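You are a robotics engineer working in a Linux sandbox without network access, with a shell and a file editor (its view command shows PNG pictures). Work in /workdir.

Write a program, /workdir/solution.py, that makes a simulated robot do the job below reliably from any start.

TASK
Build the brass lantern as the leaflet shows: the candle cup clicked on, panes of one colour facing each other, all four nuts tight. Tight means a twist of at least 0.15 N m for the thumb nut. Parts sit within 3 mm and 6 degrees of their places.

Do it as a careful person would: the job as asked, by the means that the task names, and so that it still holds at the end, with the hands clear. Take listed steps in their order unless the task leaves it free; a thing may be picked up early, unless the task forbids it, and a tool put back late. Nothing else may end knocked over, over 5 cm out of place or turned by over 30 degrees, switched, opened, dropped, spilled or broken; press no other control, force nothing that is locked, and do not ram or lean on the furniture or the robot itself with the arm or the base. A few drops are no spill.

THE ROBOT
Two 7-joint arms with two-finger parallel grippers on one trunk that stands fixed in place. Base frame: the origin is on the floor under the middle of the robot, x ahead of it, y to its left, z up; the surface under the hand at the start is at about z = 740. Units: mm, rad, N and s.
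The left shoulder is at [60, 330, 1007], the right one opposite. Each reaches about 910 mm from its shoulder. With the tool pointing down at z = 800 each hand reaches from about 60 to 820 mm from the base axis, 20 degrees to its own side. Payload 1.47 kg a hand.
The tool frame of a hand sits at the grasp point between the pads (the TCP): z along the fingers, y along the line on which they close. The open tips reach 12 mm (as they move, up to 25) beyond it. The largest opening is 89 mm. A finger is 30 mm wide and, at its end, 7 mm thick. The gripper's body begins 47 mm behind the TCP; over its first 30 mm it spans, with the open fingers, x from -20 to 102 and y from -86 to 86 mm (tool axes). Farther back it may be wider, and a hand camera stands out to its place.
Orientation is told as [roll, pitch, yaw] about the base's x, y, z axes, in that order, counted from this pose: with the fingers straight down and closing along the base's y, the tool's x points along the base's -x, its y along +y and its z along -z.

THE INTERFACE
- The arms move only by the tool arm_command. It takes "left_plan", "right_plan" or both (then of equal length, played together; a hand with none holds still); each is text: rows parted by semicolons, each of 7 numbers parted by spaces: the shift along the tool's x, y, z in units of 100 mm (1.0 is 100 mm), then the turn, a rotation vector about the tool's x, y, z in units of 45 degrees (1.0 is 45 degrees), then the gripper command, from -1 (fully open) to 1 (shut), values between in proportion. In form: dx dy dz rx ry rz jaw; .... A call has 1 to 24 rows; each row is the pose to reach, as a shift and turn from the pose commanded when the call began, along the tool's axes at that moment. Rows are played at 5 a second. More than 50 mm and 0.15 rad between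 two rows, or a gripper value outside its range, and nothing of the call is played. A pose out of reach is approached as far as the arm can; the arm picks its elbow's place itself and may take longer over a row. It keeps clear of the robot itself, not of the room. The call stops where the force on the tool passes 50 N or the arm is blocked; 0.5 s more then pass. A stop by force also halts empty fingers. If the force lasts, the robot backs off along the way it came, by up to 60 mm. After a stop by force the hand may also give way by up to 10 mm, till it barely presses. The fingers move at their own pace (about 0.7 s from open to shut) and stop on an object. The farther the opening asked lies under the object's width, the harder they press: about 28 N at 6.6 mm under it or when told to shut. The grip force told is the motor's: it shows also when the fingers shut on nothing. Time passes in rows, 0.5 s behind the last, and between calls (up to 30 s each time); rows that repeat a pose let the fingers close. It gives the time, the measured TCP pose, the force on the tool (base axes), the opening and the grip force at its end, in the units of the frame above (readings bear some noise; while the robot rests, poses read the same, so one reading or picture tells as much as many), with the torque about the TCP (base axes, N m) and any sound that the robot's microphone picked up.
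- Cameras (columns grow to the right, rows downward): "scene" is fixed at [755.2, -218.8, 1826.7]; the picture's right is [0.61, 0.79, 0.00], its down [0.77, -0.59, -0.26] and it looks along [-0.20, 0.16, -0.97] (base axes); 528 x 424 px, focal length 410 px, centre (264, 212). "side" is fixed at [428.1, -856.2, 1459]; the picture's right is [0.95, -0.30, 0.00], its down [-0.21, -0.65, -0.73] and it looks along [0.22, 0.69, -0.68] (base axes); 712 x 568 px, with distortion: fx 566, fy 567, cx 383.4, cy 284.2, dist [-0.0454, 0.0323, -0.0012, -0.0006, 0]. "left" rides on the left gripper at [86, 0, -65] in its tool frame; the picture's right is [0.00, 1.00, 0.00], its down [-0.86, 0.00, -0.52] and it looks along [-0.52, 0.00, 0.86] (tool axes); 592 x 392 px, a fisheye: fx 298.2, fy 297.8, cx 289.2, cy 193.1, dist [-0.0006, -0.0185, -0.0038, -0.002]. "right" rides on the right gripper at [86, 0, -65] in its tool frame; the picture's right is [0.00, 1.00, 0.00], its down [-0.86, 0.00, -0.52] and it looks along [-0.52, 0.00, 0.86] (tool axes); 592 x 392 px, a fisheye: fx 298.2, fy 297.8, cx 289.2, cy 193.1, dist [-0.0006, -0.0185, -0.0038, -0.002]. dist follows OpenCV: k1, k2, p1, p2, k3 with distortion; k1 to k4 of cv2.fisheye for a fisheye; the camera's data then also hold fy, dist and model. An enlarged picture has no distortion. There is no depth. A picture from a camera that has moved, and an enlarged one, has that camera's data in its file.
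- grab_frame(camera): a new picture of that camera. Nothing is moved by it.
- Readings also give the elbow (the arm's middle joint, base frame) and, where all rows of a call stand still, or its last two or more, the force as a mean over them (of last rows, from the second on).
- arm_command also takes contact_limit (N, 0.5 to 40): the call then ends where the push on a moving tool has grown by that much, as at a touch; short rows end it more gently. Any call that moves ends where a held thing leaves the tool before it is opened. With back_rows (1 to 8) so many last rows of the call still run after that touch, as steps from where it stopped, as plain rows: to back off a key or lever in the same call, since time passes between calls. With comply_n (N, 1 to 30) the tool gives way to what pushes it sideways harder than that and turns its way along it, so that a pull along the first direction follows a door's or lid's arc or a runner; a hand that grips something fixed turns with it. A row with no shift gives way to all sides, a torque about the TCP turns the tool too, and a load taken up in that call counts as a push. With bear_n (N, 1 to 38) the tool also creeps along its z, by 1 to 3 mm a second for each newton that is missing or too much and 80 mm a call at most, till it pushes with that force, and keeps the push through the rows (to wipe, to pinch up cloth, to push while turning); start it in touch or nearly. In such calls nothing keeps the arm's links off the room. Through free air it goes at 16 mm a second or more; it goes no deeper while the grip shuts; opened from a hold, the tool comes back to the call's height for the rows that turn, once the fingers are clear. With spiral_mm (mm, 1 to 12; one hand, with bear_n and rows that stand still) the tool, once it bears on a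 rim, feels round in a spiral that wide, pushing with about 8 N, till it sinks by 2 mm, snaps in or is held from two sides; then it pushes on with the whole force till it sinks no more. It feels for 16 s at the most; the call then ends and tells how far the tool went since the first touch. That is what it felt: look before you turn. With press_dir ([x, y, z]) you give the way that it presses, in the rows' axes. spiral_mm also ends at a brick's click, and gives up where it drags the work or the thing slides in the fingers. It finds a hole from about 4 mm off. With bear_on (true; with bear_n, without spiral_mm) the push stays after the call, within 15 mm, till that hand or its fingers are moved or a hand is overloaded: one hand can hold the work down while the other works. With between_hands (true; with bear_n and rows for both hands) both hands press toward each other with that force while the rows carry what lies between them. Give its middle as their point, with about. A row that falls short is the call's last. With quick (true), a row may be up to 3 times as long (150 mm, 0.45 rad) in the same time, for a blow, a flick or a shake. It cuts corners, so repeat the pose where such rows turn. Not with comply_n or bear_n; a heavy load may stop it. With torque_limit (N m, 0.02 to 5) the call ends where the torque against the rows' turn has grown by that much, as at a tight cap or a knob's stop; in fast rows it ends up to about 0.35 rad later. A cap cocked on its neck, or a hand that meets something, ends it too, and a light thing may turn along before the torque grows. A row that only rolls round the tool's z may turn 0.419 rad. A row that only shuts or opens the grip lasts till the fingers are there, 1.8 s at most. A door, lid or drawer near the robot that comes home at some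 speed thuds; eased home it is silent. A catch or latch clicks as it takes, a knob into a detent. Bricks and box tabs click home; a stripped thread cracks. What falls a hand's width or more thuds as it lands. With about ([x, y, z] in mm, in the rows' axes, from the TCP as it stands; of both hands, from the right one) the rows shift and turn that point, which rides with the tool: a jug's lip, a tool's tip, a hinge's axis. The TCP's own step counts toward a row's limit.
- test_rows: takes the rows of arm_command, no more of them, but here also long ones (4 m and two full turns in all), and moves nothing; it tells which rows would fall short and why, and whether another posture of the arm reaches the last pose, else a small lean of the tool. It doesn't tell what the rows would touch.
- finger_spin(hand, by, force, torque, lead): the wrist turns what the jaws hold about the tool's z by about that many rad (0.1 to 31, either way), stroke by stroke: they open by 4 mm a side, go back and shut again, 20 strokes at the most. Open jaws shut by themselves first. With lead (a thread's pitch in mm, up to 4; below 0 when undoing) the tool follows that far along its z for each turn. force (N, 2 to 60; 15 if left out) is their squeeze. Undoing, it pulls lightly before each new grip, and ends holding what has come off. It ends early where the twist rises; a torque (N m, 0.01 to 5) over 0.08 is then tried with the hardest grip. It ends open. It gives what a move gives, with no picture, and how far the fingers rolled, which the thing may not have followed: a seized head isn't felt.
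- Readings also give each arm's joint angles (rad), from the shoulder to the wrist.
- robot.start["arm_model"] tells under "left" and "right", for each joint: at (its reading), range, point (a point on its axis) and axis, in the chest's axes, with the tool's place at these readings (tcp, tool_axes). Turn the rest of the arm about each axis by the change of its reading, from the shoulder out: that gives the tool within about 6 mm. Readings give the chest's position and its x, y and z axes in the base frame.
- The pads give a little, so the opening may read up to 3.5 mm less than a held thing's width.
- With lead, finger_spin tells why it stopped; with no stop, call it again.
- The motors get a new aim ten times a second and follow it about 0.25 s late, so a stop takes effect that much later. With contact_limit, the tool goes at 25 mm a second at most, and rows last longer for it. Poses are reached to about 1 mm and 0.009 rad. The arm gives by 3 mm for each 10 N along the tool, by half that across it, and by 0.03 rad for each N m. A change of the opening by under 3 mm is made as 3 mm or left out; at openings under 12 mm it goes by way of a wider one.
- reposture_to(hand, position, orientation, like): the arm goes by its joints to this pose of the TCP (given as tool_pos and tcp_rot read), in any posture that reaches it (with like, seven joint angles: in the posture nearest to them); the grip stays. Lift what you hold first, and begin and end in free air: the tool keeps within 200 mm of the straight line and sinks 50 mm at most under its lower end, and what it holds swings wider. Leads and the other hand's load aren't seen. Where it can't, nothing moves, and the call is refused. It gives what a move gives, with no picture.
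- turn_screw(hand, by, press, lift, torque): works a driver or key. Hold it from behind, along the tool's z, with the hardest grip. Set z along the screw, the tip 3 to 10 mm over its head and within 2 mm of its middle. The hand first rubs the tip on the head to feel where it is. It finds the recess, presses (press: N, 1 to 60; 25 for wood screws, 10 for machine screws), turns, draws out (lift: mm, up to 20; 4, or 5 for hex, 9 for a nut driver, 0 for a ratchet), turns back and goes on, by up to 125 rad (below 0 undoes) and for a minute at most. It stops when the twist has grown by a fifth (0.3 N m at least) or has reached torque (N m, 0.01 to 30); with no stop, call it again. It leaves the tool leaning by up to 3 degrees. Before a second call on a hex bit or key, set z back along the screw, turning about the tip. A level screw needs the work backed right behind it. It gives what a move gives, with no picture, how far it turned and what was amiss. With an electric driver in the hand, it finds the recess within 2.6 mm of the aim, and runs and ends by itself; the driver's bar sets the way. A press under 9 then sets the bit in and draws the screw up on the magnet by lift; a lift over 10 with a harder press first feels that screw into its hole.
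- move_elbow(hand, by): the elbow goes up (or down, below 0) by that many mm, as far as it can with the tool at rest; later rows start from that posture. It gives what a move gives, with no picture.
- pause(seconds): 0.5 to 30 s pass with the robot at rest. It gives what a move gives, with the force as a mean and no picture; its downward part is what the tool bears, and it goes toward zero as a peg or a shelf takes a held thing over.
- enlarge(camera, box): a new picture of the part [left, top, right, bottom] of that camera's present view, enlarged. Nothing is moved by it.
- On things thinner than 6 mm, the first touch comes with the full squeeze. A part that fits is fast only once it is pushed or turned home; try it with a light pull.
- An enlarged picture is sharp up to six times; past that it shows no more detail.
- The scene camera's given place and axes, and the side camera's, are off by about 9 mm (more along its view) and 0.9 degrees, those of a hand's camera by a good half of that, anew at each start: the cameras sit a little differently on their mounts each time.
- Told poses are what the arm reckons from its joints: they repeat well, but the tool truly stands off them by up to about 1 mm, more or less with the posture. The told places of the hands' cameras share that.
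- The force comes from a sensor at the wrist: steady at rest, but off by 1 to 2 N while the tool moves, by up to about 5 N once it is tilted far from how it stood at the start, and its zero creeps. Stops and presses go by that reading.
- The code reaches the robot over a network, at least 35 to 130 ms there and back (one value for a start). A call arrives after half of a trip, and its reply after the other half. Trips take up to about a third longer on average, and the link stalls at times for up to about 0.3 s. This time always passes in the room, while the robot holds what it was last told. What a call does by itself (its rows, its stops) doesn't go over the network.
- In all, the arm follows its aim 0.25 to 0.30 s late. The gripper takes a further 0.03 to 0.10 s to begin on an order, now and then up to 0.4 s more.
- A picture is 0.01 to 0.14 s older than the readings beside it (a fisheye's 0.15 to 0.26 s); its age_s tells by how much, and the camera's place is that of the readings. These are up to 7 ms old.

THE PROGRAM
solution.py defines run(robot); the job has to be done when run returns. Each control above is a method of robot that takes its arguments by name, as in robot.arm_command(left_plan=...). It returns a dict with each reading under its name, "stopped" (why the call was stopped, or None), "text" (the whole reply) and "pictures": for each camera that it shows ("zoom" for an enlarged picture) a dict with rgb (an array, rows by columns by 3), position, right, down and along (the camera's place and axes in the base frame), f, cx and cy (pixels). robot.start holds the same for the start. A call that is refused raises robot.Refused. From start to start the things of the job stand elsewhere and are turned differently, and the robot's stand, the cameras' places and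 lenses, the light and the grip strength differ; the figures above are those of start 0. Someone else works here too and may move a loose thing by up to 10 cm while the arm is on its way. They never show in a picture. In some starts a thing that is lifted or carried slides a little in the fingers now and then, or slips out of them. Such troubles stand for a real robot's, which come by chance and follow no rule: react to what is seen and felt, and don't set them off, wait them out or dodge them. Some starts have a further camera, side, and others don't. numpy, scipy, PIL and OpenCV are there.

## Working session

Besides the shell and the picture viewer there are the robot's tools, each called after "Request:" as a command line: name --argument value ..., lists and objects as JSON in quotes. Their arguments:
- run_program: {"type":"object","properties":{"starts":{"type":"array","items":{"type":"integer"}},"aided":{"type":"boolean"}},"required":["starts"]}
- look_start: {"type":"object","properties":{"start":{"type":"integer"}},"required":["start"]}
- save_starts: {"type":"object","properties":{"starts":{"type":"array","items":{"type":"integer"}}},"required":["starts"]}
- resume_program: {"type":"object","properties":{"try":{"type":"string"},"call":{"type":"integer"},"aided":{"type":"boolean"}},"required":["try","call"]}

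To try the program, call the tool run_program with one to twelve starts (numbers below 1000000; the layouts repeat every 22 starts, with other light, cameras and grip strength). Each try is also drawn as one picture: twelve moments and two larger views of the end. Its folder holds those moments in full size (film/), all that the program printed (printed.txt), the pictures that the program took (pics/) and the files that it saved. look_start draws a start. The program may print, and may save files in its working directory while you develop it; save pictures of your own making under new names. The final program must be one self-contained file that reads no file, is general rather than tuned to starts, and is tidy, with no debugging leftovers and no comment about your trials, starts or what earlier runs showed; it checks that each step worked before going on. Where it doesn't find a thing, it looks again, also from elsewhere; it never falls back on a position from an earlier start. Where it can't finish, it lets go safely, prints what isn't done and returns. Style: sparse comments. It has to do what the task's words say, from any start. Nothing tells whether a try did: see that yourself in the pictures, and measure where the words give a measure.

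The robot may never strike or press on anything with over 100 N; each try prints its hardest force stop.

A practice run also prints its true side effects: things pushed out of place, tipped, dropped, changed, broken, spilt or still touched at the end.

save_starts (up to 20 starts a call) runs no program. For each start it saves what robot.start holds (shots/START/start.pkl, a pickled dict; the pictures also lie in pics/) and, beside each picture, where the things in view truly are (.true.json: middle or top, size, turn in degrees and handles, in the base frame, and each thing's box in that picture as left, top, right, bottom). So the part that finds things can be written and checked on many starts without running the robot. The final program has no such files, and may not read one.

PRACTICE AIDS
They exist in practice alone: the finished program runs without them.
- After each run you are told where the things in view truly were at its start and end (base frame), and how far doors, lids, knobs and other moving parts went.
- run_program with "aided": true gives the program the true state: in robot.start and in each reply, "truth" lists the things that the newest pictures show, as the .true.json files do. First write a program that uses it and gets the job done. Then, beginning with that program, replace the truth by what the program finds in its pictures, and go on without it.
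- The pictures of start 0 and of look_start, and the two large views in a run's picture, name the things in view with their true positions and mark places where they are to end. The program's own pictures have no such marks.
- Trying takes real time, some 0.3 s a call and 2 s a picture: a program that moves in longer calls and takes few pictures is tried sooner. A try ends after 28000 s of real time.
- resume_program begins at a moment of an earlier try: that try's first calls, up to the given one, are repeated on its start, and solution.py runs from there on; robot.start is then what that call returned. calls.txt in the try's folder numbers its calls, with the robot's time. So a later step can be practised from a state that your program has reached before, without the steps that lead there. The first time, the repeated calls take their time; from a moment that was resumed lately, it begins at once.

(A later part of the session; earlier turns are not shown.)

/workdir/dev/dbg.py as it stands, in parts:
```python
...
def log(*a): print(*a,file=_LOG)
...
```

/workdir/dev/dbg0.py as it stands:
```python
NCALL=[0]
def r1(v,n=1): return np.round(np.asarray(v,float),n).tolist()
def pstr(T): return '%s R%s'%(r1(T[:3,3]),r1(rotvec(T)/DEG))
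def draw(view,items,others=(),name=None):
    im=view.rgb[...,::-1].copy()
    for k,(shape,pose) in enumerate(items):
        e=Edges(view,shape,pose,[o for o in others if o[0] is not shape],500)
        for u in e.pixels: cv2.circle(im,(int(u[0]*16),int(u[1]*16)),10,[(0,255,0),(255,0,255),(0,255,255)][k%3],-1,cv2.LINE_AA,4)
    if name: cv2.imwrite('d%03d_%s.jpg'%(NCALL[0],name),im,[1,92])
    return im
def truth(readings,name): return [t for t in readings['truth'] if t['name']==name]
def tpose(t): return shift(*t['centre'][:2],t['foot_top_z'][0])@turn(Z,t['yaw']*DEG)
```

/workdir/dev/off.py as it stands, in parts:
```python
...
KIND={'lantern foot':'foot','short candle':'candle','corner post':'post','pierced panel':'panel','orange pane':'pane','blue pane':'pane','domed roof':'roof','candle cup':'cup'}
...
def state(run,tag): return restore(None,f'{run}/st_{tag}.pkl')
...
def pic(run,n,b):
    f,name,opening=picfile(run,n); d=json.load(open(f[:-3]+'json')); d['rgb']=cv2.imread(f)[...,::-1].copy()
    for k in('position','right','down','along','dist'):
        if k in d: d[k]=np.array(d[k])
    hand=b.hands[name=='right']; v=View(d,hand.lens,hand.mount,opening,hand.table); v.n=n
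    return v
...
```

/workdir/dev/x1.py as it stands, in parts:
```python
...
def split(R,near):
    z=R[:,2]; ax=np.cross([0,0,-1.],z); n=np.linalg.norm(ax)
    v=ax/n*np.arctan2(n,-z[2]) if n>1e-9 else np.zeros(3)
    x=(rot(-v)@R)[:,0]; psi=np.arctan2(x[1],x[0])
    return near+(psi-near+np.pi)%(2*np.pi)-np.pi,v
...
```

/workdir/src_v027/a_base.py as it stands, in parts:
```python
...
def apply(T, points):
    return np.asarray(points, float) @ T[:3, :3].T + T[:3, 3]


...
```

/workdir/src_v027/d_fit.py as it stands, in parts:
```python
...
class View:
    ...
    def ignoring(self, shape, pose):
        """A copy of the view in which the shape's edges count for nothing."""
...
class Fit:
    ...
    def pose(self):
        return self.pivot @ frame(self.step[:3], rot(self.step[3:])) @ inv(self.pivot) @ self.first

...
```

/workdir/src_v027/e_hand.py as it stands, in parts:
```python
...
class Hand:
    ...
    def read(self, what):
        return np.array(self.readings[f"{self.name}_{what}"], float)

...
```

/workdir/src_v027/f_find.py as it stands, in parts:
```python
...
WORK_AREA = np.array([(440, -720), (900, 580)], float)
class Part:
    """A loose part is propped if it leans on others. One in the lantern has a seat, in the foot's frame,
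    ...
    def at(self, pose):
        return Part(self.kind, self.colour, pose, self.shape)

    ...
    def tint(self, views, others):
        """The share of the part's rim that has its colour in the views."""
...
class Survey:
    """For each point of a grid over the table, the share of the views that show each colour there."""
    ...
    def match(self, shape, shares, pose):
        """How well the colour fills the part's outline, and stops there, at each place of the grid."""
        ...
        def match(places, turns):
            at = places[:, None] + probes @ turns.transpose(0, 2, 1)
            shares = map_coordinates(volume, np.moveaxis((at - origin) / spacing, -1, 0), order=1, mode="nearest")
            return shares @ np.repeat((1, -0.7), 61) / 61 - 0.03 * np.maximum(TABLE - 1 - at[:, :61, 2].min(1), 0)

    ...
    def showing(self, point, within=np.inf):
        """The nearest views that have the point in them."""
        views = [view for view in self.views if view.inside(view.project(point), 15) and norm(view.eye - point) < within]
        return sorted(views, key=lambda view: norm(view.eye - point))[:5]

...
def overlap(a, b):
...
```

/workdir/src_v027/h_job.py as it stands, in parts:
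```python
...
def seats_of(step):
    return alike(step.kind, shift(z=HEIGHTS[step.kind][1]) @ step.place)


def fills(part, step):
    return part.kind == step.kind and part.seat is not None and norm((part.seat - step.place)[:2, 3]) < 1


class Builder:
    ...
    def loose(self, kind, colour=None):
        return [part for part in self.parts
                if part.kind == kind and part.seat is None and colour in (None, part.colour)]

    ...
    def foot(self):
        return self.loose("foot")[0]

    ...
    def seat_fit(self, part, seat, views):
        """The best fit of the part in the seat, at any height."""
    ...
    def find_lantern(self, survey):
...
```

```bash
cd /workdir; cat dev/off.py | head -80; cat dev/t54.py; cat dev/e14.py; cat dev/trace.py | head -150
```

```text
import glob,os,time,pickle,sys
src=''.join(open(f).read() for f in sorted(glob.glob('/workdir/%s/*.py'%os.environ.get('SRC','src'))))
os.chdir('/workdir/v')
exec(compile(src,'/workdir/v/all.py','exec')); open('/workdir/v/all.py','w').write(src)
exec(open('/workdir/dev/dbg0.py').read())
KIND={'lantern foot':'foot','short candle':'candle','corner post':'post','pierced panel':'panel','orange pane':'pane','blue pane':'pane','domed roof':'roof','candle cup':'cup'}
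def load(run):
    pics,tr=pickle.load(open(f'/workdir/runs/{run}/survey.pkl','rb'))
    T={}
    for t in tr: T[(t['name'],*t['centre'])]=t
    f=f'/workdir/runs/{run}/mount.pkl'
    if not os.path.exists(f):
        m={}
        for h in pics:
            t0=time.time(); m[h]=calibrate([View(p,np.eye(4)) for p in pics[h]]); print(run,h,pstr(m[h]),round(time.time()-t0,1),'s')
        pickle.dump(m,open(f,'wb'))
    m=pickle.load(open(f,'rb'))
    return {h:[View(p,m[h]) for p in pics[h]] for h in pics},list(T.values())
RUNS=[os.path.basename(os.path.dirname(f)) for f in sorted(glob.glob('/workdir/runs/*/survey.pkl'))]
def rect(v,F,ra,rb,res,grid=10):
    A,B=np.meshgrid(np.arange(ra[0],ra[1],res),np.arange(rb[1],rb[0],-res))
    u=v.project(apply(F,np.dstack([A,B,0*A]))).astype(np.float32)
    im=cv2.remap(v.rgb[...,::-1].copy(),u[...,0],u[...,1],cv2.INTER_CUBIC); o=im.copy()
    for x in np.arange(np.ceil(ra[0]/grid)*grid,ra[1],grid):
        c=int(round((x-ra[0])/res)); cv2.line(o,(c,0),(c,9999),(0,255,0))
        if round(x/grid)%2==0:
            for q in(im,o): cv2.putText(q,'%g'%x,(c+1,10),0,.35,(255,255,255))
    for y in np.arange(np.ceil(rb[0]/grid)*grid,rb[1],grid):
        c=int(round((rb[1]-y)/res)); cv2.line(o,(0,c),(9999,c),(0,255,0))
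        if round(y/grid)%2==0:
            for q in(im,o): cv2.putText(q,'%g'%y,(1,c-1),0,.35,(255,255,255))
    return cv2.addWeighted(im,.8,o,.2,0)
def tile(ims,cols,out):
    H=max(i.shape[0] for i in ims);W=max(i.shape[1] for i in ims)
    o=np.zeros((H*((len(ims)+cols-1)//cols),W*cols,3),np.uint8)
    for k,i in enumerate(ims): o[k//cols*H:k//cols*H+i.shape[0],k%cols*W:k%cols*W+i.shape[1]]=i
    cv2.imwrite(out,o)
import json
class Stub: pass
_tr=open('/workdir/dev/trace.py').read(); import pickle as _pk; NCALL=[0]; MISHAP=[]
exec(_tr[_tr.index('def _enc'):])
def state(run,tag): return restore(None,f'{run}/st_{tag}.pkl')
def picfile(run,n):
    fs=[f for f in sorted(glob.glob(f'/workdir/runs/{run}/pics/*.png'),key=lambda f:int(f.split('/')[-1].split('_')[0])) if '/000_' not in f]
    rows=[l.split() for l in open(f'/workdir/runs/{run}/views.txt')]
    return {int(r[0]):(f,r[1],float(r[2])) for r,f in zip(rows[::-1],fs[::-1])}[n]
def pic(run,n,b):
    f,name,opening=picfile(run,n); d=json.load(open(f[:-3]+'json')); d['rgb']=cv2.imread(f)[...,::-1].copy()
    for k in('position','right','down','along','dist'):
        if k in d: d[k]=np.array(d[k])
    hand=b.hands[name=='right']; v=View(d,hand.lens,hand.mount,opening,hand.table); v.n=n
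    return v
def draw2(view,items,size=None,others=()):
    im=view.rgb[...,::-1].copy()
    for k,(shape,pose) in enumerate(items):
        for u in Edges(view,shape,pose,others,500).pixels: cv2.circle(im,(int(u[0]*16),int(u[1]*16)),10,[(0,255,0),(255,0,255)][k%2],-1,cv2.LINE_AA,4)
    return cv2.resize(im,(size,size*im.shape[0]//im.shape[1]),interpolation=cv2.INTER_AREA) if size else im
exec(open('/workdir/dev/off.py').read())
for run,tag in (('025_start84','reg157'),):
  b=state(run,tag); print(ST['extra'])
  vs=[pic(run,n,b) for n in ST['extra']]
  s=Survey(vs,WORK_AREA); sample=Part('candle','white')
  print([t for t in ST['truth'] if 'candle' in t['name']])
  for _ in range(2):
    t=time.time();f=b.on_lantern(sample,s.showing(b.foot.middle)); print([(r1(p.middle),round(p.score,2),p.tint(s.showing(p.middle),b.parts),[o.kind for o in b.parts if overlap(p,o)]) for p in f],time.time()-t)
  p=f[0]; b.parts.append(p); b.tries=0
  w=b.way_in(p,seats_of(b.due[0])); print(w and (w[0].name,pstr(w[1].pose),w[1].opening,pstr(w[2])))
run='025_start78'
b=state(run,'m169'); b.tries=0
p=b.loose('candle')[0]; print(pstr(p.pose),r1(p.pose[:3,2],2),p.propped)
for h in b.hands:
  print(h.name, plan(h,p,[p.pose],(),b.parts))
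print(len(list(pushes(b.hands,p,b.parts,False))),len(list(pushes(b.hands,p,b.parts,True))))
import glob
print(open(f'/workdir/runs/{run}/views.txt').read().split('\n')[-12:])
vs=[pic(run,n,b) for n in (173,175,177,179)] if 0 else []
import os,sys
START=int(os.getcwd().split('start')[-1])
RNG=np.random.default_rng(START+3000)
ON=[False]; RECENT=[0]
def _dice(p,what):
    if not ON[0] or NCALL[0]<RECENT[0]+6 or RNG.random()>p: return False
    RECENT[0]=NCALL[0]; log('  INJ false alarm',what,NCALL[0],[f.name for f in _tb.extract_stack()[:-1] if f.name not in('g','_p2','persist','run','build')][-5:]); return True
_ck=Builder.check
def _c(self,hand,stopped=None):
    names=[f.name for f in _tb.extract_stack()]
    p=.05 if 'let_go' in names or 'screw_down' in names else .06 if 'hand_over' in names or 'fetch_foot' in names else .008
    if not stopped and 'feel' not in names and _dice(p,'stop'): stopped=SHORT if RNG.random()<.6 else 'force'
    return _ck(self,hand,stopped)
Builder.check=_c
_li=Builder.lantern_in
def _l(self,views):
    if _dice(.015,'lantern'): raise Mishap("the lantern is not where it was",self.foot)
    return _li(self,views)
Builder.lantern_in=_l
_sl=Builder.sight_load
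def _s(self,views,hand):
    if _dice(.03,'load'): raise Mishap("not seen in the fingers")
    return _sl(self,views,hand)
Builder.sight_load=_s
_si=Builder.seen_in
def _i(self,part,seat,views):
    if part in FORGET or _dice(.1,'seat'):
        if part in FORGET: FORGET.remove(part)
        elif RNG.random()<.6: FORGET.append(part)
        log('  INJ unseen',part.kind); return False
    return _si(self,part,seat,views)
FORGET=[]
Builder.seen_in=_i
_ts=Builder.choose_site
def _t(self): _ts(self); ON[0]=True
Builder.choose_site=_t
_w=Builder.recover
def _quiet(self,m):
    import io,contextlib
    if NCALL[0]>1100: raise RuntimeError('call cap')
    with contextlib.redirect_stdout(io.StringIO()): return _w(self,m)
Builder.recover=_quiet
_ps=Builder.persist
def _p2(self,*a):
    k=self.undone and self.undone[0].kind
    try: return _ps(self,*a)
    finally:
        if self.tries: print(k,self.tries,'@%d'%NCALL[0],end='; ')
Builder.persist=_p2
_run=run
def run(robot):
    try: _run(robot)
    except Exception as e:
        log(_tb.format_exc()); print(_tb.format_exc()[-500:])

# ---- tracing
import traceback as _tb
_refine=Fit.refine
LASTFIT=[]
def _ref(self,*a,**k):
    r=_refine(self,*a,**k); LASTFIT.append(self); del LASTFIT[:-40]; return r
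Fit.refine=_ref
_pic=Hand.picture
VIEWS=[]; PICLOG=open('views.txt','w',buffering=1)
def _p(self,*a,**k):
    v=_pic(self,*a,**k); v.n=NCALL[0]; VIEWS.append(v); del VIEWS[:-3]; print(NCALL[0],self.name,self.opening,file=PICLOG); return v
Hand.picture=_p
def _wrap(cls,name,after):
    f=getattr(cls,name)
    def g(self,*a,**k):
        t=_tm.time(); before=after(self,'pre',a,None)
        try: r=f(self,*a,**k)
        except Mishap as e:
            log('  !!',name,e); after(self,'fail',a,before); raise
        after(self,'post',a,(before,r,_tm.time()-t)); return r
    setattr(cls,name,g)
def tnear(b,part):
    tt=[t for t in b.readings.get('truth',[]) if KIND.get(t['name'])==part.kind]
    if not tt: return ''
    t=min(tt,key=lambda t:norm(t['centre']-part.middle)); return 'truth d%s yaw %s tilt %s z%s'%(r1(part.middle-t['centre']),t['yaw'],t['tilt'],t['foot_top_z'])
KIND={'lantern foot':'foot','short candle':'candle','corner post':'post','pierced panel':'panel','orange pane':'pane','blue pane':'pane','domed roof':'roof','candle cup':'cup'}
def listing(b):
    for p in b.parts:
        if p.seat is None: log('    P',p.kind,p.colour,'propped'*p.propped,r1(p.middle),'%.2f'%p.score,'tilt %.0f'%(np.arccos(np.clip(p.pose[2,2],-1,1))/DEG),tnear(b,p))
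    log('    missing',[(s.kind,s.colour,b.lacking(s.kind,s.colour)) for s in b.missing()])
def _sight(b,when,a,x):
    hand,part=a[:2]
    if when=='pre': return part.pose
    log('  sight',part.kind,pstr(part.pose),'scores',[round(float(f.score),2) for f in LASTFIT[-(4 if part.kind=='nut' else 1):]],tnear(b,part))
    draw(VIEWS[-1],[(part.shape,part.pose)],[(p.shape,p.pose) for p in b.parts if p is not part],part.kind)
_wrap(Builder,'sight',_sight)
def _lant(b,when,a,x):
    if when=='pre': return b.foot.pose
    f=LASTFIT[-1]; loads=[(h.load.shape,h.load.pose) for h in b.hands if h.load]
    log('  lantern',pstr(f.pose),'score %.2f'%f.score,'step',r1(f.step[:3]),r1(f.step[3:]/DEG,2),tnear(b,b.foot))
    it=[(f.shape,f.pose)]
    if f.score<0.45:
      for k,v in enumerate(a[0]): draw(v,it,it+loads,'lantern%d'%k)
_wrap(Builder,'lantern_in',_lant)
def _load(b,when,a,x):
    views,hand=a
    if when=='pre': return hand.in_hand
    f=max(LASTFIT[-2:],key=lambda f:f.score+0.05*(f is LASTFIT[-2])); log('  load score',[round(float(f.score),2) for f in LASTFIT[-2:]],'step',r1(f.step[:3],2),r1(f.step[3:]/DEG,2),'doubt',r1(f.doubt[:3],2),r1(f.doubt[3:]/DEG,2))
    for k,v in enumerate(views): draw(v,[(f.shape,f.pose)],[],'load%d'%k)
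_wrap(Builder,'sight_load',_load)
def _conf(b,when,a,x):
    hand,part,seat=a
    if when=='pre': return
    fs=[f for f in LASTFIT if f.shape is part.shape and f.views and f.views[-1] is VIEWS[-1]]
    if not fs: return
    f=max(fs,key=lambda f:f.score)
    log('  confirm',part.kind,[round(float(f.score),2) for f in fs[:8]],'best %.2f'%f.score,pstr(inv(b.foot.pose@seat)@f.pose),'n',[len(e.index) for e,_ in f.edges(500)],tnear(b,part))
    for k,v in enumerate(f.views): draw(v,[(f.shape,f.pose)],f.others,'confirm%d'%k)
_wrap(Builder,'confirm',_conf)
def _res(name):
    def h(b,when,a,x):
        if when=='post': log('  %s ->'%name,x[1] if name!='take' else (x[1][0].name,pstr(x[1][0].in_hand)),'%.1fs'%x[2])
    return h
def _meas(b,when,a,x):
    if when!='post': return
    part=a[0].load; tt=b.readings.get('truth',[])
    f=[t for t in tt if KIND.get(t['name'])=='foot']; p=[t for t in tt if KIND.get(t['name'])==part.kind]
    if f and p:
        t=min(p,key=lambda t:norm(t['centre']-part.middle)); d=(part.middle-b.foot.middle)-(np.array(t['centre'])-f[0]['centre'])
        log('  RELERR',part.kind,r1(d@np.array([unit(a[0].pose[:3,0]*[1,1,0]),unit(a[0].pose[:3,1]*[1,1,0]),Z]).T),'tilt',t['tilt'],'est %.1f'%(np.arccos(min(part.pose[2,2],1))/DEG))
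_wrap(Builder,'measure',_meas)
def _rack(b,when,a,x):
    if when=='pre': return
    f=LASTFIT[-1]; log('  rack score %.2f'%f.score,'step',r1(f.step[:3]),r1(f.step[3:]/DEG,2),'doubt',r1(f.doubt[:3],2))
_wrap(Builder,'sight_rack',_rack)
for _n in ('feel','take','screw_down','thread','lower','shove','set_aside','close_in'): _wrap(Builder,_n,_res(_n))
def _ho(b,when,a,x):
    log('HANDOVER',when,NCALL[0],a[0].kind,[h.name for h in a[2]],r1(a[0].middle),tnear(b,a[0]))
_wrap(Builder,'hand_over',_ho)
def _sh(b,when,a,x):
    log('SHOVE',when,NCALL[0],a[0].kind,r1(a[0].middle),tnear(b,a[0]))
_wrap(Builder,'shove',_sh)
def _insp(b,when,a,x):
    if when=='pre': return [(p.kind,'p'*p.propped,round(float(p.score),2)) for p in a[0]]
    if when=='post':
        log('  inspect',r1(a[0][0].middle,0),[(*w,round(float(p.score),2),'t%.0f'%(np.arccos(np.clip(p.pose[2,2],-1,1))/DEG)) for w,p in zip(x[0],a[0])],tnear(b,a[0][0]))
        p=max(a[0],key=lambda p:p.score); cv2.imwrite('d%03d_inspect.jpg'%NCALL[0],np.hstack([cv2.resize(draw(v,[(p.shape,p.pose)]),(400,400)) for v in VIEWS]))
_wrap(Builder,'inspect',_insp)
def _reg(b,when,a,x):
    if when=='pre': save(b,'reg%d'%NCALL[0],[v.n for v in a[0].views])
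    else: log('  register',when,x and '%.1fs'%x[2]); listing(b)
_wrap(Builder,'register',_reg)
def _rec(b,when,a,x):
    if when=='pre':
        log('MISHAP',NCALL[0],'try',b.tries,a[0]); print('mishap',NCALL[0],'%.0fs'%b.readings.get('time',0),a[0]); MISHAP[:]=[a[0]]; save(b,'m%d'%NCALL[0])
MISHAP=[]
_wrap(Builder,'recover',_rec)
def _pers(b,when,a,x):
    if when=='pre': log('STEP',len(b.built),a[0].__name__,a[1:3]); save(b,'%s%d'%(a[0].__name__[:3],len(b.built)))
_wrap(Builder,'persist',_pers)
_plan=plan
def plan(hand,part,*a,**k):
    t=_tm.time(); r=_plan(hand,part,*a,**k)
    log('  plan',hand.name,part.kind,r1(part.middle),r and ('cost %.2f'%r[0],pstr(r[1].pose),r[1].opening,'pick',r1(hand.posture(part.pose@r[1].pose),2),r1((part.pose@r[1].pose)[:3,2],2),'place',r1(hand.posture(r[2]@r[1].pose),2),r1((r[2]@r[1].pose)[:3,2],2)),'%.1fs'%(_tm.time()-t)); return r
def _enc(b,v):
    if isinstance(v,Part): return ('PART',b.parts.index(v) if v in b.parts else None)
    if isinstance(v,Grasp): return ('GRASP',tuple(v))
    return v
def _dec(b,v):
    if isinstance(v,tuple) and len(v)==2 and isinstance(v[0],str):
        if v[0]=='PART': return None if v[1] is None else b.parts[v[1]]
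        if v[0]=='GRASP': return Grasp(*v[1])
    return v
def save(b,tag,extra=None):
    st={'parts':[{k:v for k,v in p.__dict__.items() if k!='shape'} for p in b.parts],'n':NCALL[0],'extra':extra,'truth':b.readings.get('truth'),
        'readings':{k:v for k,v in b.readings.items() if k!='pictures'},'mishap':MISHAP and (str(MISHAP[0]),_enc(b,MISHAP[0].part)),
        'more':{k:_enc(b,v) for k,v in b.__dict__.items() if k not in('parts','hands','readings','robot','refuted') and not callable(v)},
        'hands':[{k:_enc(b,v) for k,v in h.__dict__.items() if k not in('robot','readings')} for h in b.hands]}
    for h in st['hands']: h['camera']=dict(h['camera'],rgb=h['camera']['rgb'].shape)
    _pk.dump(st,open('st_%s.pkl'%tag,'wb')); log('=== saved',tag,'call',NCALL[0],'time',b.readings.get('time'),'real %.0f'%(_tm.time()-_T0),'cpu %.0f rss %d'%(_tm.process_time(),__import__('resource').getrusage(0).ru_maxrss/1024))
def restore(robot,f):
    st=_pk.load(open('/workdir/runs/'+f,'rb')); b=Builder.__new__(Builder); b.robot=robot; b.readings=dict(st['readings']); b.parts=[]
    if robot: b.readings.update(robot.start)
    b.refuted=[]; b.searches=0; b.pushed=[]
    for d in st['parts']: p=Part(d['kind'],d['colour']); p.__dict__.update({k:v for k,v in d.items() if k!='home'}); b.parts.append(p)
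    b.hands=[]
    for d in st['hands']:
        if 'lens' in d: d['camera']=d.pop('lens'); d['lenses']=[LENS]
        h=Hand.__new__(Hand); h.drift=1.0; h.tare=0.0; h.__dict__.update({k:_dec(b,v) for k,v in d.items()}); h.robot=robot; h.readings=b.readings; b.hands.append(h)
        h.camera=dict(h.camera,rgb=np.zeros(h.camera['rgb'],np.uint8))
    NCALL[0]=st['n']; b.__dict__.update({k:_dec(b,v) for k,v in st['more'].items()})
    global ST; ST=st
    for p,d in zip(b.parts,st['parts']):
        if 'propped' not in d: p.propped=False
        if 'fast' not in d: p.fast=p.seat is not None
    if st['mishap']: MISHAP[:]=[Mishap(st['mishap'][0],_dec(b,st['mishap'][1]))]
    return b
```

```bash
cd /workdir; grep -h "seen_in" runs/026_start*/log.txt runs/025_start*/log.txt | head -20; echo; grep -n "MISHAP\|seen_in\|inspect\|on_lantern" runs/027_start100/log.txt | head -60
```

```text
25:  inspect [518.0, -147.0, 762.0] [('cup', '', 0.83, 0.8, 't24'), ('nut', '', 0.65, 0.42, 't14')] truth d[1.2, 0.3, 2.5] yaw -166.0 tilt 24 z[737.0, 783.0]
30:  inspect [527.0, -326.0, 764.0] [('nut', '', 0.74, 0.63, 't90')] 
35:  inspect [698.0, -605.0, 755.0] [('nut', '', 0.71, 0.7, 't90')] 
40:  inspect [547.0, -272.0, 764.0] [('nut', '', 0.7, 0.59, 't90')] 
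45:  inspect [553.0, -506.0, 755.0] [('nut', '', 0.63, 0.71, 't90')] 
106:MISHAP 88 try 1 the right hand was stopped: it fell short
111:MISHAP 90 try 2 the lantern is not where it was
213:MISHAP 138 try 1 the candle is not in its place
228:  inspect [566.0, 6.0, 814.0] [('candle', 'p', 0.5, 0.28, 't26'), ('candle', 'p', 0.5, 0.26, 't27')] truth d[-3.6, 10.9, 8.1] yaw -63.0 tilt 0 z[776.0, 836.0]
235:  inspect [883.0, 186.0, 749.0] [('candle', '', 0.46, 0.27, 't90')] truth d[312.8, 191.3, -57.0] yaw -63.0 tilt 0 z[776.0, 836.0]
240:  inspect [890.0, 46.0, 777.0] [('candle', 'p', 0.44, 0.03, 't151'), ('candle', 'p', 0.43, -0.02, 't103')] truth d[319.6, 50.7, -28.8] yaw -63.0 tilt 0 z[776.0, 836.0]
247:  inspect [471.0, 320.0, 750.0] [('candle', '', 0.38, 0.16, 't90')] truth d[-99.1, 324.6, -55.8] yaw -63.0 tilt 0 z[776.0, 836.0]
252:  inspect [471.0, 259.0, 749.0] [('candle', '', 0.37, 0.17, 't90')] truth d[-98.7, 264.2, -57.1] yaw -63.0 tilt 0 z[776.0, 836.0]
258:  inspect [472.0, 424.0, 752.0] [('candle', '', 0.35, 0.22, 't89')] truth d[-98.0, 428.8, -53.5] yaw -63.0 tilt 0 z[776.0, 836.0]
307:  inspect [882.0, 186.0, 748.0] [('candle', 'p', 0.48, 0.17, 't92'), ('candle', '', 0.45, 0.18, 't91')] truth d[312.5, 191.0, -58.1] yaw -63.0 tilt 0 z[776.0, 836.0]
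312:  inspect [509.0, -694.0, 750.0] [('candle', '', 0.48, 0.08, 't90'), ('candle', 'p', 0.31, 0.01, 't92')] truth d[-61.2, -688.8, -56.1] yaw -63.0 tilt 0 z[776.0, 836.0]
316:  inspect [876.0, -159.0, 774.0] [('candle', 'p', 0.46, 0.13, 't77'), ('candle', 'p', 0.44, 0.1, 't64'), ('candle', 'p', 0.44, 0.14, 't114'), ('candle', 'p', 0.43, 0.16, 't102'), ('candle', 'p', 0.42, 0.16, 't115'), ('candle', 'p', 0.41, 0.16, 't60')] truth d[306.2, -154.5, -32.3] yaw -63.0 tilt 0 z[776.0, 836.0]
321:  inspect [664.0, -692.0, 752.0] [('candle', '', 0.42, 0.18, 't91'), ('candle', 'p', 0.35, 0.1, 't92')] truth d[94.2, -686.7, -54.0] yaw -63.0 tilt 0 z[776.0, 836.0]
327:  inspect [472.0, 447.0, 750.0] [('candle', '', 0.41, 0.19, 't90')] truth d[-98.4, 452.0, -55.7] yaw -63.0 tilt 0 z[776.0, 836.0]
332:  inspect [471.0, 566.0, 750.0] [('candle', '', 0.4, 0.1, 't90')] truth d[-98.9, 570.6, -56.3] yaw -63.0 tilt 0 z[776.0, 836.0]
337:  inspect [883.0, 129.0, 748.0] [('candle', '', 0.4, 0.15, 't89')] truth d[313.0, 134.2, -57.6] yaw -63.0 tilt 0 z[776.0, 836.0]
344:  inspect [473.0, 120.0, 750.0] [('candle', '', 0.37, 0.13, 't89')] truth d[-97.4, 125.1, -56.1] yaw -63.0 tilt 0 z[776.0, 836.0]
349:  inspect [471.0, 388.0, 750.0] [('candle', '', 0.37, 0.15, 't90')] truth d[-98.7, 392.9, -55.9] yaw -63.0 tilt 0 z[776.0, 836.0]
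352:  !! inspect the left hand was stopped: it fell short
377:MISHAP 292 try 2 the left hand was stopped: it fell short
405:  inspect [883.0, 186.0, 749.0] [('candle', '', 0.51, 0.21, 't89'), ('candle', 'p', 0.43, 0.15, 't87')] truth d[312.7, 191.0, -57.3] yaw -63.0 tilt 0 z[776.0, 836.0]
410:  inspect [880.0, -178.0, 767.0] [('candle', 'p', 0.49, 0.12, 't59'), ('candle', 'p', 0.48, 0.16, 't120'), ('candle', 'p', 0.48, 0.14, 't123'), ('candle', 'p', 0.47, 0.16, 't122'), ('candle', 'p', 0.46, 0.15, 't123'), ('candle', 'p', 0.42, 0.08, 't115'), ('candle', 'p', 0.35, 0.06, 't52'), ('candle', 'p', 0.32, 0.05, 't63')] truth d[309.7, -172.7, -38.9] yaw -63.0 tilt 0 z[776.0, 836.0]
415:  inspect [472.0, -135.0, 750.0] [('candle', '', 0.45, 0.06, 't90'), ('candle', 'p', 0.4, 0.01, 't85')] truth d[-97.7, -130.4, -56.3] yaw -63.0 tilt 0 z[776.0, 836.0]
420:  inspect [876.0, -145.0, 775.0] [('candle', 'p', 0.42, 0.04, 't54'), ('candle', 'p', 0.41, 0.21, 't100'), ('candle', 'p', 0.41, 0.21, 't90'), ('candle', 'p', 0.4, 0.15, 't114'), ('candle', 'p', 0.39, 0.24, 't86'), ('candle', 'p', 0.38, 0.19, 't106')] truth d[306.3, -140.1, -30.9] yaw -63.0 tilt 0 z[776.0, 836.0]
428:  inspect [883.0, 130.0, 749.0] [('candle', '', 0.39, 0.19, 't90')] truth d[313.2, 134.8, -57.1] yaw -63.0 tilt 0 z[776.0, 836.0]
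477:  inspect [883.0, 186.0, 749.0] [('candle', '', 0.51, 0.2, 't91'), ('candle', 'p', 0.49, 0.12, 't96')] truth d[312.6, 190.6, -56.8] yaw -63.0 tilt 0 z[776.0, 836.0]
482:  inspect [883.0, -148.0, 763.0] [('candle', 'p', 0.46, 0.21, 't73'), ('candle', 'p', 0.43, 0.08, 't117'), ('candle', 'p', 0.42, 0.1, 't82'), ('candle', 'p', 0.41, 0.16, 't106')] truth d[312.7, -143.2, -43.4] yaw -63.0 tilt 0 z[776.0, 836.0]
487:  inspect [881.0, -181.0, 764.0] [('candle', 'p', 0.46, 0.14, 't52'), ('candle', 'p', 0.46, 0.15, 't127'), ('candle', 'p', 0.45, 0.16, 't126'), ('candle', 'p', 0.43, 0.14, 't122'), ('candle', 'p', 0.43, 0.15, 't125'), ('candle', 'p', 0.43, 0.1, 't54'), ('candle', 'p', 0.41, 0.15, 't126'), ('candle', 'p', 0.37, 0.15, 't60'), ('candle', 'p', 0.36, 0.14, 't116'), ('candle', 'p', 0.35, 0.14, 't126')] truth d[311.1, -175.7, -41.9] yaw -63.0 tilt 0 z[776.0, 836.0]
492:  inspect [866.0, -72.0, 784.0] [('candle', 'p', 0.43, -0.02, 't144')] truth d[295.6, -67.4, -21.8] yaw -63.0 tilt 0 z[776.0, 836.0]
500:  inspect [471.0, 429.0, 750.0] [('candle', '', 0.41, 0.19, 't90')] truth d[-98.7, 433.9, -55.5] yaw -63.0 tilt 0 z[776.0, 836.0]
507:  inspect [471.0, 7.0, 750.0] [('candle', '', 0.37, 0.13, 't90'), ('candle', 'p', 0.34, 0.03, 't86')] truth d[-98.7, 11.7, -55.9] yaw -63.0 tilt 0 z[776.0, 836.0]
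512:  inspect [471.0, 368.0, 750.0] [('candle', '', 0.37, 0.16, 't90')] truth d[-98.8, 373.0, -55.6] yaw -63.0 tilt 0 z[776.0, 836.0]
518:  inspect [673.0, -691.0, 751.0] [('candle', '', 0.36, 0.13, 't91')] truth d[102.5, -686.2, -55.2] yaw -63.0 tilt 0 z[776.0, 836.0]
523:  inspect [884.0, 42.0, 752.0] [('candle', '', 0.36, 0.15, 't90')] truth d[313.5, 46.8, -53.6] yaw -63.0 tilt 0 z[776.0, 836.0]
528:  inspect [904.0, -201.0, 759.0] [('candle', 'p', 0.25, -0.01, 't127')] truth d[333.8, -196.4, -47.2] yaw -63.0 tilt 0 z[776.0, 836.0]
551:MISHAP 467 try 3 no candle is to be found
578:  inspect [532.0, -693.0, 752.0] [('candle', '', 0.47, 0.1, 't90')] truth d[-38.2, -687.8, -54.2] yaw -63.0 tilt 0 z[776.0, 836.0]
582:  inspect [878.0, -148.0, 774.0] [('candle', 'p', 0.46, 0.09, 't67'), ('candle', 'p', 0.45, 0.09, 't134'), ('candle', 'p', 0.44, 0.14, 't63'), ('candle', 'p', 0.43, 0.09, 't66'), ('candle', 'p', 0.42, 0.1, 't108'), ('candle', 'p', 0.42, 0.1, 't109'), ('candle', 'p', 0.39, 0.19, 't102')] truth d[308.0, -142.7, -31.9] yaw -63.0 tilt 0 z[776.0, 836.0]
587:  inspect [673.0, -690.0, 751.0] [('candle', '', 0.42, 0.11, 't90'), ('candle', 'p', 0.32, 0.06, 't90')] truth d[103.3, -685.3, -54.6] yaw -63.0 tilt 0 z[776.0, 836.0]
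592:  inspect [883.0, -176.0, 758.0] [('candle', 'p', 0.42, 0.19, 't106')] truth d[313.1, -171.0, -47.5] yaw -63.0 tilt 0 z[776.0, 836.0]
598:  inspect [472.0, 408.0, 751.0] [('candle', '', 0.38, 0.22, 't90'), ('candle', 'p', 0.21, 0.0, 't81')] truth d[-98.3, 413.1, -54.6] yaw -63.0 tilt 0 z[776.0, 836.0]
603:  inspect [472.0, 452.0, 752.0] [('candle', '', 0.38, 0.2, 't89')] truth d[-98.1, 457.0, -54.5] yaw -63.0 tilt 0 z[776.0, 836.0]
609:  inspect [472.0, -394.0, 751.0] [('candle', '', 0.36, 0.21, 't90')] truth d[-97.5, -389.0, -55.0] yaw -63.0 tilt 0 z[776.0, 836.0]
656:  inspect [883.0, 185.0, 750.0] [('candle', '', 0.52, 0.18, 't91'), ('candle', 'p', 0.47, 0.11, 't96')] truth d[312.5, 190.0, -55.8] yaw -63.0 tilt 0 z[776.0, 836.0]
661:  inspect [471.0, 500.0, 749.0] [('candle', '', 0.46, 0.16, 't90')] truth d[-98.9, 505.5, -56.8] yaw -63.0 tilt 0 z[776.0, 836.0]
666:  inspect [877.0, -143.0, 773.0] [('candle', 'p', 0.45, 0.14, 't52'), ('candle', 'p', 0.45, 0.15, 't62'), ('candle', 'p', 0.44, 0.11, 't125'), ('candle', 'p', 0.44, 0.12, 't65')] truth d[306.6, -138.4, -32.7] yaw -63.0 tilt 0 z[776.0, 836.0]
671:  inspect [882.0, -177.0, 763.0] [('candle', 'p', 0.45, 0.12, 't65'), ('candle', 'p', 0.43, 0.19, 't62')] truth d[311.6, -171.5, -42.9] yaw -63.0 tilt 0 z[776.0, 836.0]
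676:  inspect [702.0, -688.0, 750.0] [('candle', '', 0.41, 0.05, 't90'), ('candle', 'p', 0.33, 0.01, 't90')] truth d[132.0, -683.1, -56.4] yaw -63.0 tilt 0 z[776.0, 836.0]
680:  INJ false alarm stop 615 ['inspect', 'look_round', 'look_from', 'travel', '_c']
681:  !! inspect the left hand was stopped: it fell short
705:MISHAP 615 try 4 the left hand was stopped: it fell short
730:  inspect [472.0, 441.0, 752.0] [('candle', '', 0.5, 0.16, 't90')] truth d[-97.9, 446.5, -54.4] yaw -63.0 tilt 0 z[776.0, 836.0]
735:  inspect [883.0, 186.0, 748.0] [('candle', '', 0.5, 0.23, 't89'), ('candle', 'p', 0.42, 0.23, 't88')] truth d[312.6, 191.2, -57.9] yaw -63.0 tilt 0 z[776.0, 836.0]
740:  inspect [880.0, -177.0, 765.0] [('candle', 'p', 0.49, 0.16, 't119'), ('candle', 'p', 0.49, 0.18, 't120'), ('candle', 'p', 0.47, 0.22, 't78'), ('candle', 'p', 0.47, 0.18, 't119'), ('candle', 'p', 0.47, 0.18, 't119'), ('candle', 'p', 0.44, 0.19, 't62'), ('candle', 'p', 0.44, 0.2, 't64'), ('candle', 'p', 0.43, 0.19, 't116'), ('candle', 'p', 0.41, 0.15, 't63'), ('candle', 'p', 0.41, 0.2, 't83'), ('candle', 'p', 0.41, 0.16, 't117'), ('candle', 'p', 0.39, 0.12, 't118')] truth d[310.4, -172.3, -40.5] yaw -63.0 tilt 0 z[776.0, 836.0]
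746:  inspect [471.0, 559.0, 749.0] [('candle', '', 0.44, 0.11, 't90')] truth d[-99.3, 564.5, -57.2] yaw -63.0 tilt 0 z[776.0, 836.0]
```

```bash
cd /workdir; ls runs/027_start100/st_* runs/027_start101/st_* runs/027_start98/st_* | xargs -n1 basename | tr '\n' ' '; echo; grep -n "MISHAP\|INJ" runs/027_start101/log.txt | head -40; grep -n "MISHAP\|INJ" runs/027_start98/log.txt | head -40; grep -h "confirm" runs/026_start*/log.txt | awk '{for(i=1;i<=NF;i++) if($i=="best") print $2,$(i+1)}' | sort | awk '{a[$1]=a[$1]" "$2} END{for(k in a) print k,a[k]}'
```

```text
st_fet0.pkl st_fit0.pkl st_fit1.pkl st_m1028.pkl st_m1090.pkl st_m138.pkl st_m292.pkl st_m467.pkl st_m615.pkl st_m763.pkl st_m850.pkl st_m867.pkl st_m88.pkl st_m90.pkl st_reg1058.pkl st_reg1118.pkl st_reg147.pkl st_reg224.pkl st_reg31.pkl st_reg322.pkl st_reg390.pkl st_reg497.pkl st_reg575.pkl st_reg643.pkl st_reg749.pkl st_reg792.pkl st_reg896.pkl st_reg98.pkl st_reg984.pkl st_sec0.pkl st_fet0.pkl st_fit0.pkl st_fit1.pkl st_fit2.pkl st_fit3.pkl st_fit4.pkl st_fit5.pkl st_fit6.pkl st_fit7.pkl st_fit8.pkl st_fit9.pkl st_m220.pkl st_m234.pkl st_m419.pkl st_m455.pkl st_m605.pkl st_m681.pkl st_m70.pkl st_m731.pkl st_m89.pkl st_put9.pkl st_reg242.pkl st_reg293.pkl st_reg31.pkl st_reg350.pkl st_reg546.pkl st_reg590.pkl st_reg637.pkl st_reg681.pkl st_reg709.pkl st_reg97.pkl st_sec0.pkl st_sta9.pkl st_fet0.pkl st_fit0.pkl st_fit1.pkl st_fit11.pkl st_fit12.pkl st_fit13.pkl st_fit14.pkl st_fit15.pkl st_fit16.pkl st_fit17.pkl st_fit18.pkl st_fit2.pkl st_fit3.pkl st_fit5.pkl st_fit6.pkl st_fit7.pkl st_fit8.pkl st_fit9.pkl st_m213.pkl st_m234.pkl st_m407.pkl st_m484.pkl st_m498.pkl st_m597.pkl st_m613.pkl st_m640.pkl st_m786.pkl st_m899.pkl st_reg163.pkl st_reg243.pkl st_reg308.pkl st_reg31.pkl st_reg415.pkl st_reg494.pkl st_reg568.pkl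 st_reg605.pkl st_reg623.pkl st_reg909.pkl st_reg96.pkl st_sec0.pkl 
79:  INJ false alarm stop 70 ['_run_module_as_main', '_run_code', '<module>', 'fetch_foot', '_c']
80:MISHAP 70 try 1 the left hand was stopped: it fell short
102:  INJ false alarm lantern 89 ['_run_code', '<module>', 'fetch_foot', 'sight_lantern', '_l']
103:MISHAP 89 try 2 the lantern is not where it was
347:  INJ false alarm load 220 ['<genexpr>', 'put_in', 'thread', 'measure', '_s']
350:MISHAP 220 try 1 not seen in the fingers
376:  INJ false alarm seat 234 ['fit_next', '<genexpr>', 'put_in', 'confirm', '_i']
377:  INJ unseen panel
379:MISHAP 234 try 2 the panel is not in its place
385:  INJ unseen panel
608:MISHAP 419 try 3 the panel is not home
670:MISHAP 455 try 4 the panel is not home
872:MISHAP 605 try 1 no panel is to be found
956:MISHAP 681 try 2 no panel is to be found
1007:MISHAP 731 try 3 no panel is to be found
1009:MISHAP 731 try 4 no panel is to be found
1011:MISHAP 731 try 5 no panel is to be found
1013:MISHAP 731 try 6 no panel is to be found
1015:MISHAP 731 try 7 no panel is to be found
1017:MISHAP 731 try 8 no panel is to be found
1019:MISHAP 731 try 9 no panel is to be found
1021:MISHAP 731 try 10 no panel is to be found
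1023:MISHAP 731 try 11 no panel is to be found
1025:MISHAP 731 try 12 no panel is to be found
1027:MISHAP 731 try 13 no panel is to be found
1029:MISHAP 731 try 14 no panel is to be found
1031:MISHAP 731 try 15 no panel is to be found
1033:MISHAP 731 try 16 no panel is to be found
1035:MISHAP 731 try 17 no panel is to be found
1037:MISHAP 731 try 18 no panel is to be found
1039:MISHAP 731 try 19 no panel is to be found
228:  INJ false alarm stop 213 ['_run_module_as_main', '_run_code', '<module>', 'fetch_foot', '_c']
229:MISHAP 213 try 1 the right hand was stopped: it fell short
262:  INJ false alarm lantern 234 ['<genexpr>', 'put_in', 'confirm', 'tied', '_l']
264:MISHAP 234 try 1 the lantern is not where it was
271:  INJ false alarm seat 243 ['_run_code', '<module>', '_quiet', 'recover', '_i']
272:  INJ unseen cup
503:  INJ false alarm seat 407 ['fit_next', '<genexpr>', 'put_in', 'confirm', '_i']
504:  INJ unseen post
506:MISHAP 407 try 1 the post is not in its place
512:  INJ unseen post
651:MISHAP 484 try 1 the panel slipped out of the fingers
664:  INJ false alarm stop 498 ['inspect', 'look_round', 'look_from', 'travel', '_c']
684:MISHAP 498 try 2 the left hand was stopped: it fell short
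837:  INJ false alarm seat 597 ['fit_next', '<genexpr>', 'put_in', 'confirm', '_i']
838:  INJ unseen panel
840:MISHAP 597 try 1 the panel is not in its place
876:MISHAP 613 try 2 the pane slipped out of the fingers
920:  INJ false alarm load 640 ['<genexpr>', 'put_in', 'line_up', 'measure', '_s']
922:MISHAP 640 try 3 not seen in the fingers
1180:  INJ false alarm stop 786 ['fetch', 'set_aside', 'let_go', 'withdraw', '_c']
1182:MISHAP 786 try 1 the left hand was stopped: it fell short
1364:  INJ false alarm stop 899 ['<genexpr>', 'put_in', 'let_go', 'withdraw', '_c']
1365:MISHAP 899 try 1 the right hand was stopped: it fell short
nut  0.40 0.41 0.45 0.48 0.49 0.51 0.52 0.52 0.53 0.54 0.54 0.55 0.56 0.56 0.58 0.59 0.59 0.60 0.61 0.62 0.62 0.63 0.63 0.66 0.66 0.69 0.70 0.71
panel  0.32 0.36 0.41 0.41 0.42 0.42 0.43 0.44 0.45 0.48 0.48 0.50 0.51 0.51 0.53 0.53 0.54 0.56 0.57 0.57 0.60 0.62 0.62 0.64 0.65 0.68 0.68 0.69
candle  0.79 0.79 0.80 0.80 0.82 0.85 0.85
cup  0.39 0.42 0.42 0.47 0.52 0.52 0.56
roof  0.69 0.70 0.72 0.73 0.74 0.75 0.76
post  0.55 0.58 0.60 0.62 0.63 0.63 0.64 0.65 0.65 0.65 0.66 0.67 0.68 0.68 0.68 0.68 0.68 0.69 0.69 0.69 0.70 0.70 0.70 0.71 0.71 0.71 0.73 0.74
pane  0.55 0.63 0.64 0.68 0.69 0.70 0.70 0.70 0.70 0.70 0.71 0.71 0.71 0.71 0.71 0.72 0.72 0.73 0.73 0.73 0.74 0.74 0.74 0.75 0.76 0.76 0.82 0.84
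```

```bash
cd /workdir; cat > dev/t60.py <<'E'
exec(open('/workdir/dev/off.py').read())
import sys,re
from multiprocessing import Pool
def one(f):
    run=f.split('/')[-2]; tag=f.split('/')[-1][3:-4]; out=[]
    try:
        b=state(run,tag)
        if not b.loose('foot') or not b.undone or not ST['extra'] or not ST['truth']: return out
        if len(ST['extra'])>4: return out
        vs=[pic(run,n,b) for n in ST['extra']]
        s=Survey(vs,WORK_AREA); views=s.showing(b.foot.middle)
        if len(views)<3: return out
        b.find_lantern(s)
        lantern=b.lantern
        iv=[v.ignoring(lantern.shape,lantern.pose) for v in views]
        for step in b.due:
            sample=Part(step.kind,step.colour); seat=seats_of(step)[0]
            if any(fills(p,step) for p in b.built): continue
            want=apply(b.foot.pose@seat,sample.shape.middle)
            tt=[t for t in ST['truth'] if KIND.get(t['name'])==step.kind and norm(np.array(t['centre'])[:2]-want[:2])<6]
            f1=b.seat_fit(sample,seat,iv); f2=b.seat_fit(sample,seat,views)
            p=sample.at(f1.pose)
            out.append((run,tag,step.kind,bool(tt),round(f1.score,2),round(f2.score,2),round((f1.pose-b.foot.pose@seat)[2,3],1),round(p.tint(views,b.parts),2),round(np.mean([norm(v.eye-want) for v in views])),[o.kind for o in b.parts if overlap(p,o)]))
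    except Exception as e: out.append((run,tag,'ERR',repr(e)[:80]))
    return out
fs=sorted(glob.glob('/workdir/runs/02[2-7]_*/st_reg*.pkl'))
print(len(fs))
with Pool(6) as p:
    for o in p.imap(one,fs):
        for r in o: print(*r,flush=True)
E
nproc; OMP_NUM_THREADS=1 timeout 550 python3 dev/t60.py > v/t60.txt; wc -l v/t60.txt; grep -c ERR v/t60.txt; grep ERR v/t60.txt | head -5; grep True v/t60.txt; for k in cup candle post panel pane roof nut; do echo $k; grep " $k False" v/t60.txt | sort -k5 -r -n | head -4; done
```

```text
2
149 v/t60.txt
0
023_start66 reg573 panel True 0.43 0.49 -0.2 0.55 299 []
023_start66 reg615 panel True 0.44 0.51 -0.4 0.51 295 []
023_start66 reg649 panel True 0.45 0.53 -0.6 0.48 291 []
023_start66 reg682 panel True 0.44 0.51 0.1 0.57 291 []
027_start100 reg147 candle True 0.64 0.78 0.8 1.0 231 ['cup']
027_start101 reg242 panel True 0.25 0.33 1.3 0.93 259 []
027_start103 reg349 pane True 0.34 0.61 0.1 0.89 218 []
027_start98 reg243 cup True 0.34 0.35 -1.2 0.99 267 []
027_start98 reg415 post True 0.38 0.5 0.1 0.85 233 []
027_start99 reg159 post True 0.37 0.46 -0.0 0.76 228 []
027_start99 reg391 pane True 0.27 0.6 -0.8 0.65 222 []
cup
025_start80 reg114 cup False 0.03 0.05 3.6 0.99 310 []
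022_start53 reg86 cup False 0.02 0.05 2.0 0.97 310 []
022_start53 reg512 cup False 0.02 0.04 1.3 0.99 294 []
022_start53 reg491 cup False 0.02 0.05 2.3 0.99 307 []
candle
027_start96 reg156 candle False 0.05 0.07 8.2 0.85 248 []
025_start78 reg178 candle False 0.02 0.06 11.7 0.0 234 []
025_start84 reg157 candle False 0.01 0.02 5.0 0.02 313 []
025_start78 reg162 candle False 0.01 0.08 -0.4 0.0 336 ['cup']
post
027_start99 reg159 post False 0.09 0.16 88.5 0.0 256 []
027_start99 reg159 post False 0.08 0.12 115.2 0.17 248 []
025_start75 reg152 post False 0.07 0.41 39.7 0.0 247 []
025_start75 reg152 post False 0.07 0.26 52.2 0.0 343 []
panel
023_start71 reg198 panel False 0.37 0.33 100.2 0.0 280 []
023_start71 reg262 panel False 0.15 0.45 48.2 0.0 331 []
027_start103 reg239 panel False 0.11 0.22 -1.1 0.82 279 []
027_start101 reg242 panel False 0.08 0.17 7.9 0.64 270 []
pane
023_start72 reg528 pane False 0.24 0.25 48.9 0.0 322 []
025_start80 reg479 pane False 0.19 0.42 15.7 0.0 309 []
025_start80 reg451 pane False 0.19 0.65 23.7 0.0 391 []
023_start68 reg386 pane False 0.17 0.62 11.9 0.0 344 []
roof
025_start79 reg375 roof False 0.01 0.06 -1.0 0.17 254 []
nut
027_start99 reg465 nut False 0.39 0.49 1.2 0.97 202 []
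027_start99 reg465 nut False 0.05 0.02 -2.4 0.39 253 []
027_start99 reg465 nut False 0.02 -0.0 15.7 0.15 233 []
027_start99 reg465 nut False 0.0 0.0 12.8 0.45 224 []
```

```bash
cd /workdir; python3 - <<'E'
import glob,re,numpy as np
rows=[]
for f in sorted(glob.glob('runs/02[0-7]_*/log.txt')):
    kind=None
    L=open(f).read().split('\n')
    for i,l in enumerate(L):
        m=re.match(r'  sight (\w+)',l)
        if m: kind=m.group(1)
        m=re.match(r'  load score \[(.*?)\] step \[(.*?)\] \[(.*?)\]',l)
        if m and kind=='nut':
            rows.append((f.split('/')[1],i,eval(m.group(1)),np.array(eval(m.group(2))),np.array(eval(m.group(3)))))
print(len(rows))
a=np.array([np.r_[r[3],r[4]] for r in rows]); print(np.round(a.mean(0),2),np.round(a.std(0),2))
for r in rows:
    if abs(r[3][0])>1.5 or abs(r[3][2])>2.5 or abs(r[4][1])>3: print(*r)
E
```

```text
173
[-0.16 -0.02  0.48  0.01 -0.16 -0.  ] [0.56 0.12 0.67 0.06 0.52 0.09]
020_start47 1250 (0.69, 0.69) [-0.99 -0.06  4.7 ] [0.06 0.97 0.  ]
025_start75 89 (0.67, 0.68) [-2.32 -0.05  2.9 ] [ 0.03  1.19 -0.03]
026_start90 791 (0.49, 0.5) [ 1.09  0.11 -0.77] [-0.03 -3.58  0.  ]
026_start91 1025 (0.61, 0.61) [-1.61 -0.05 -0.31] [0.05 0.53 0.  ]
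026_start95 981 (0.61, 0.62) [ 0.25 -0.02  0.02] [ 0.01 -3.36  0.  ]
027_start99 854 (0.71, 0.71) [-1.83  0.1   1.39] [-0.04 -0.2   0.05]
```

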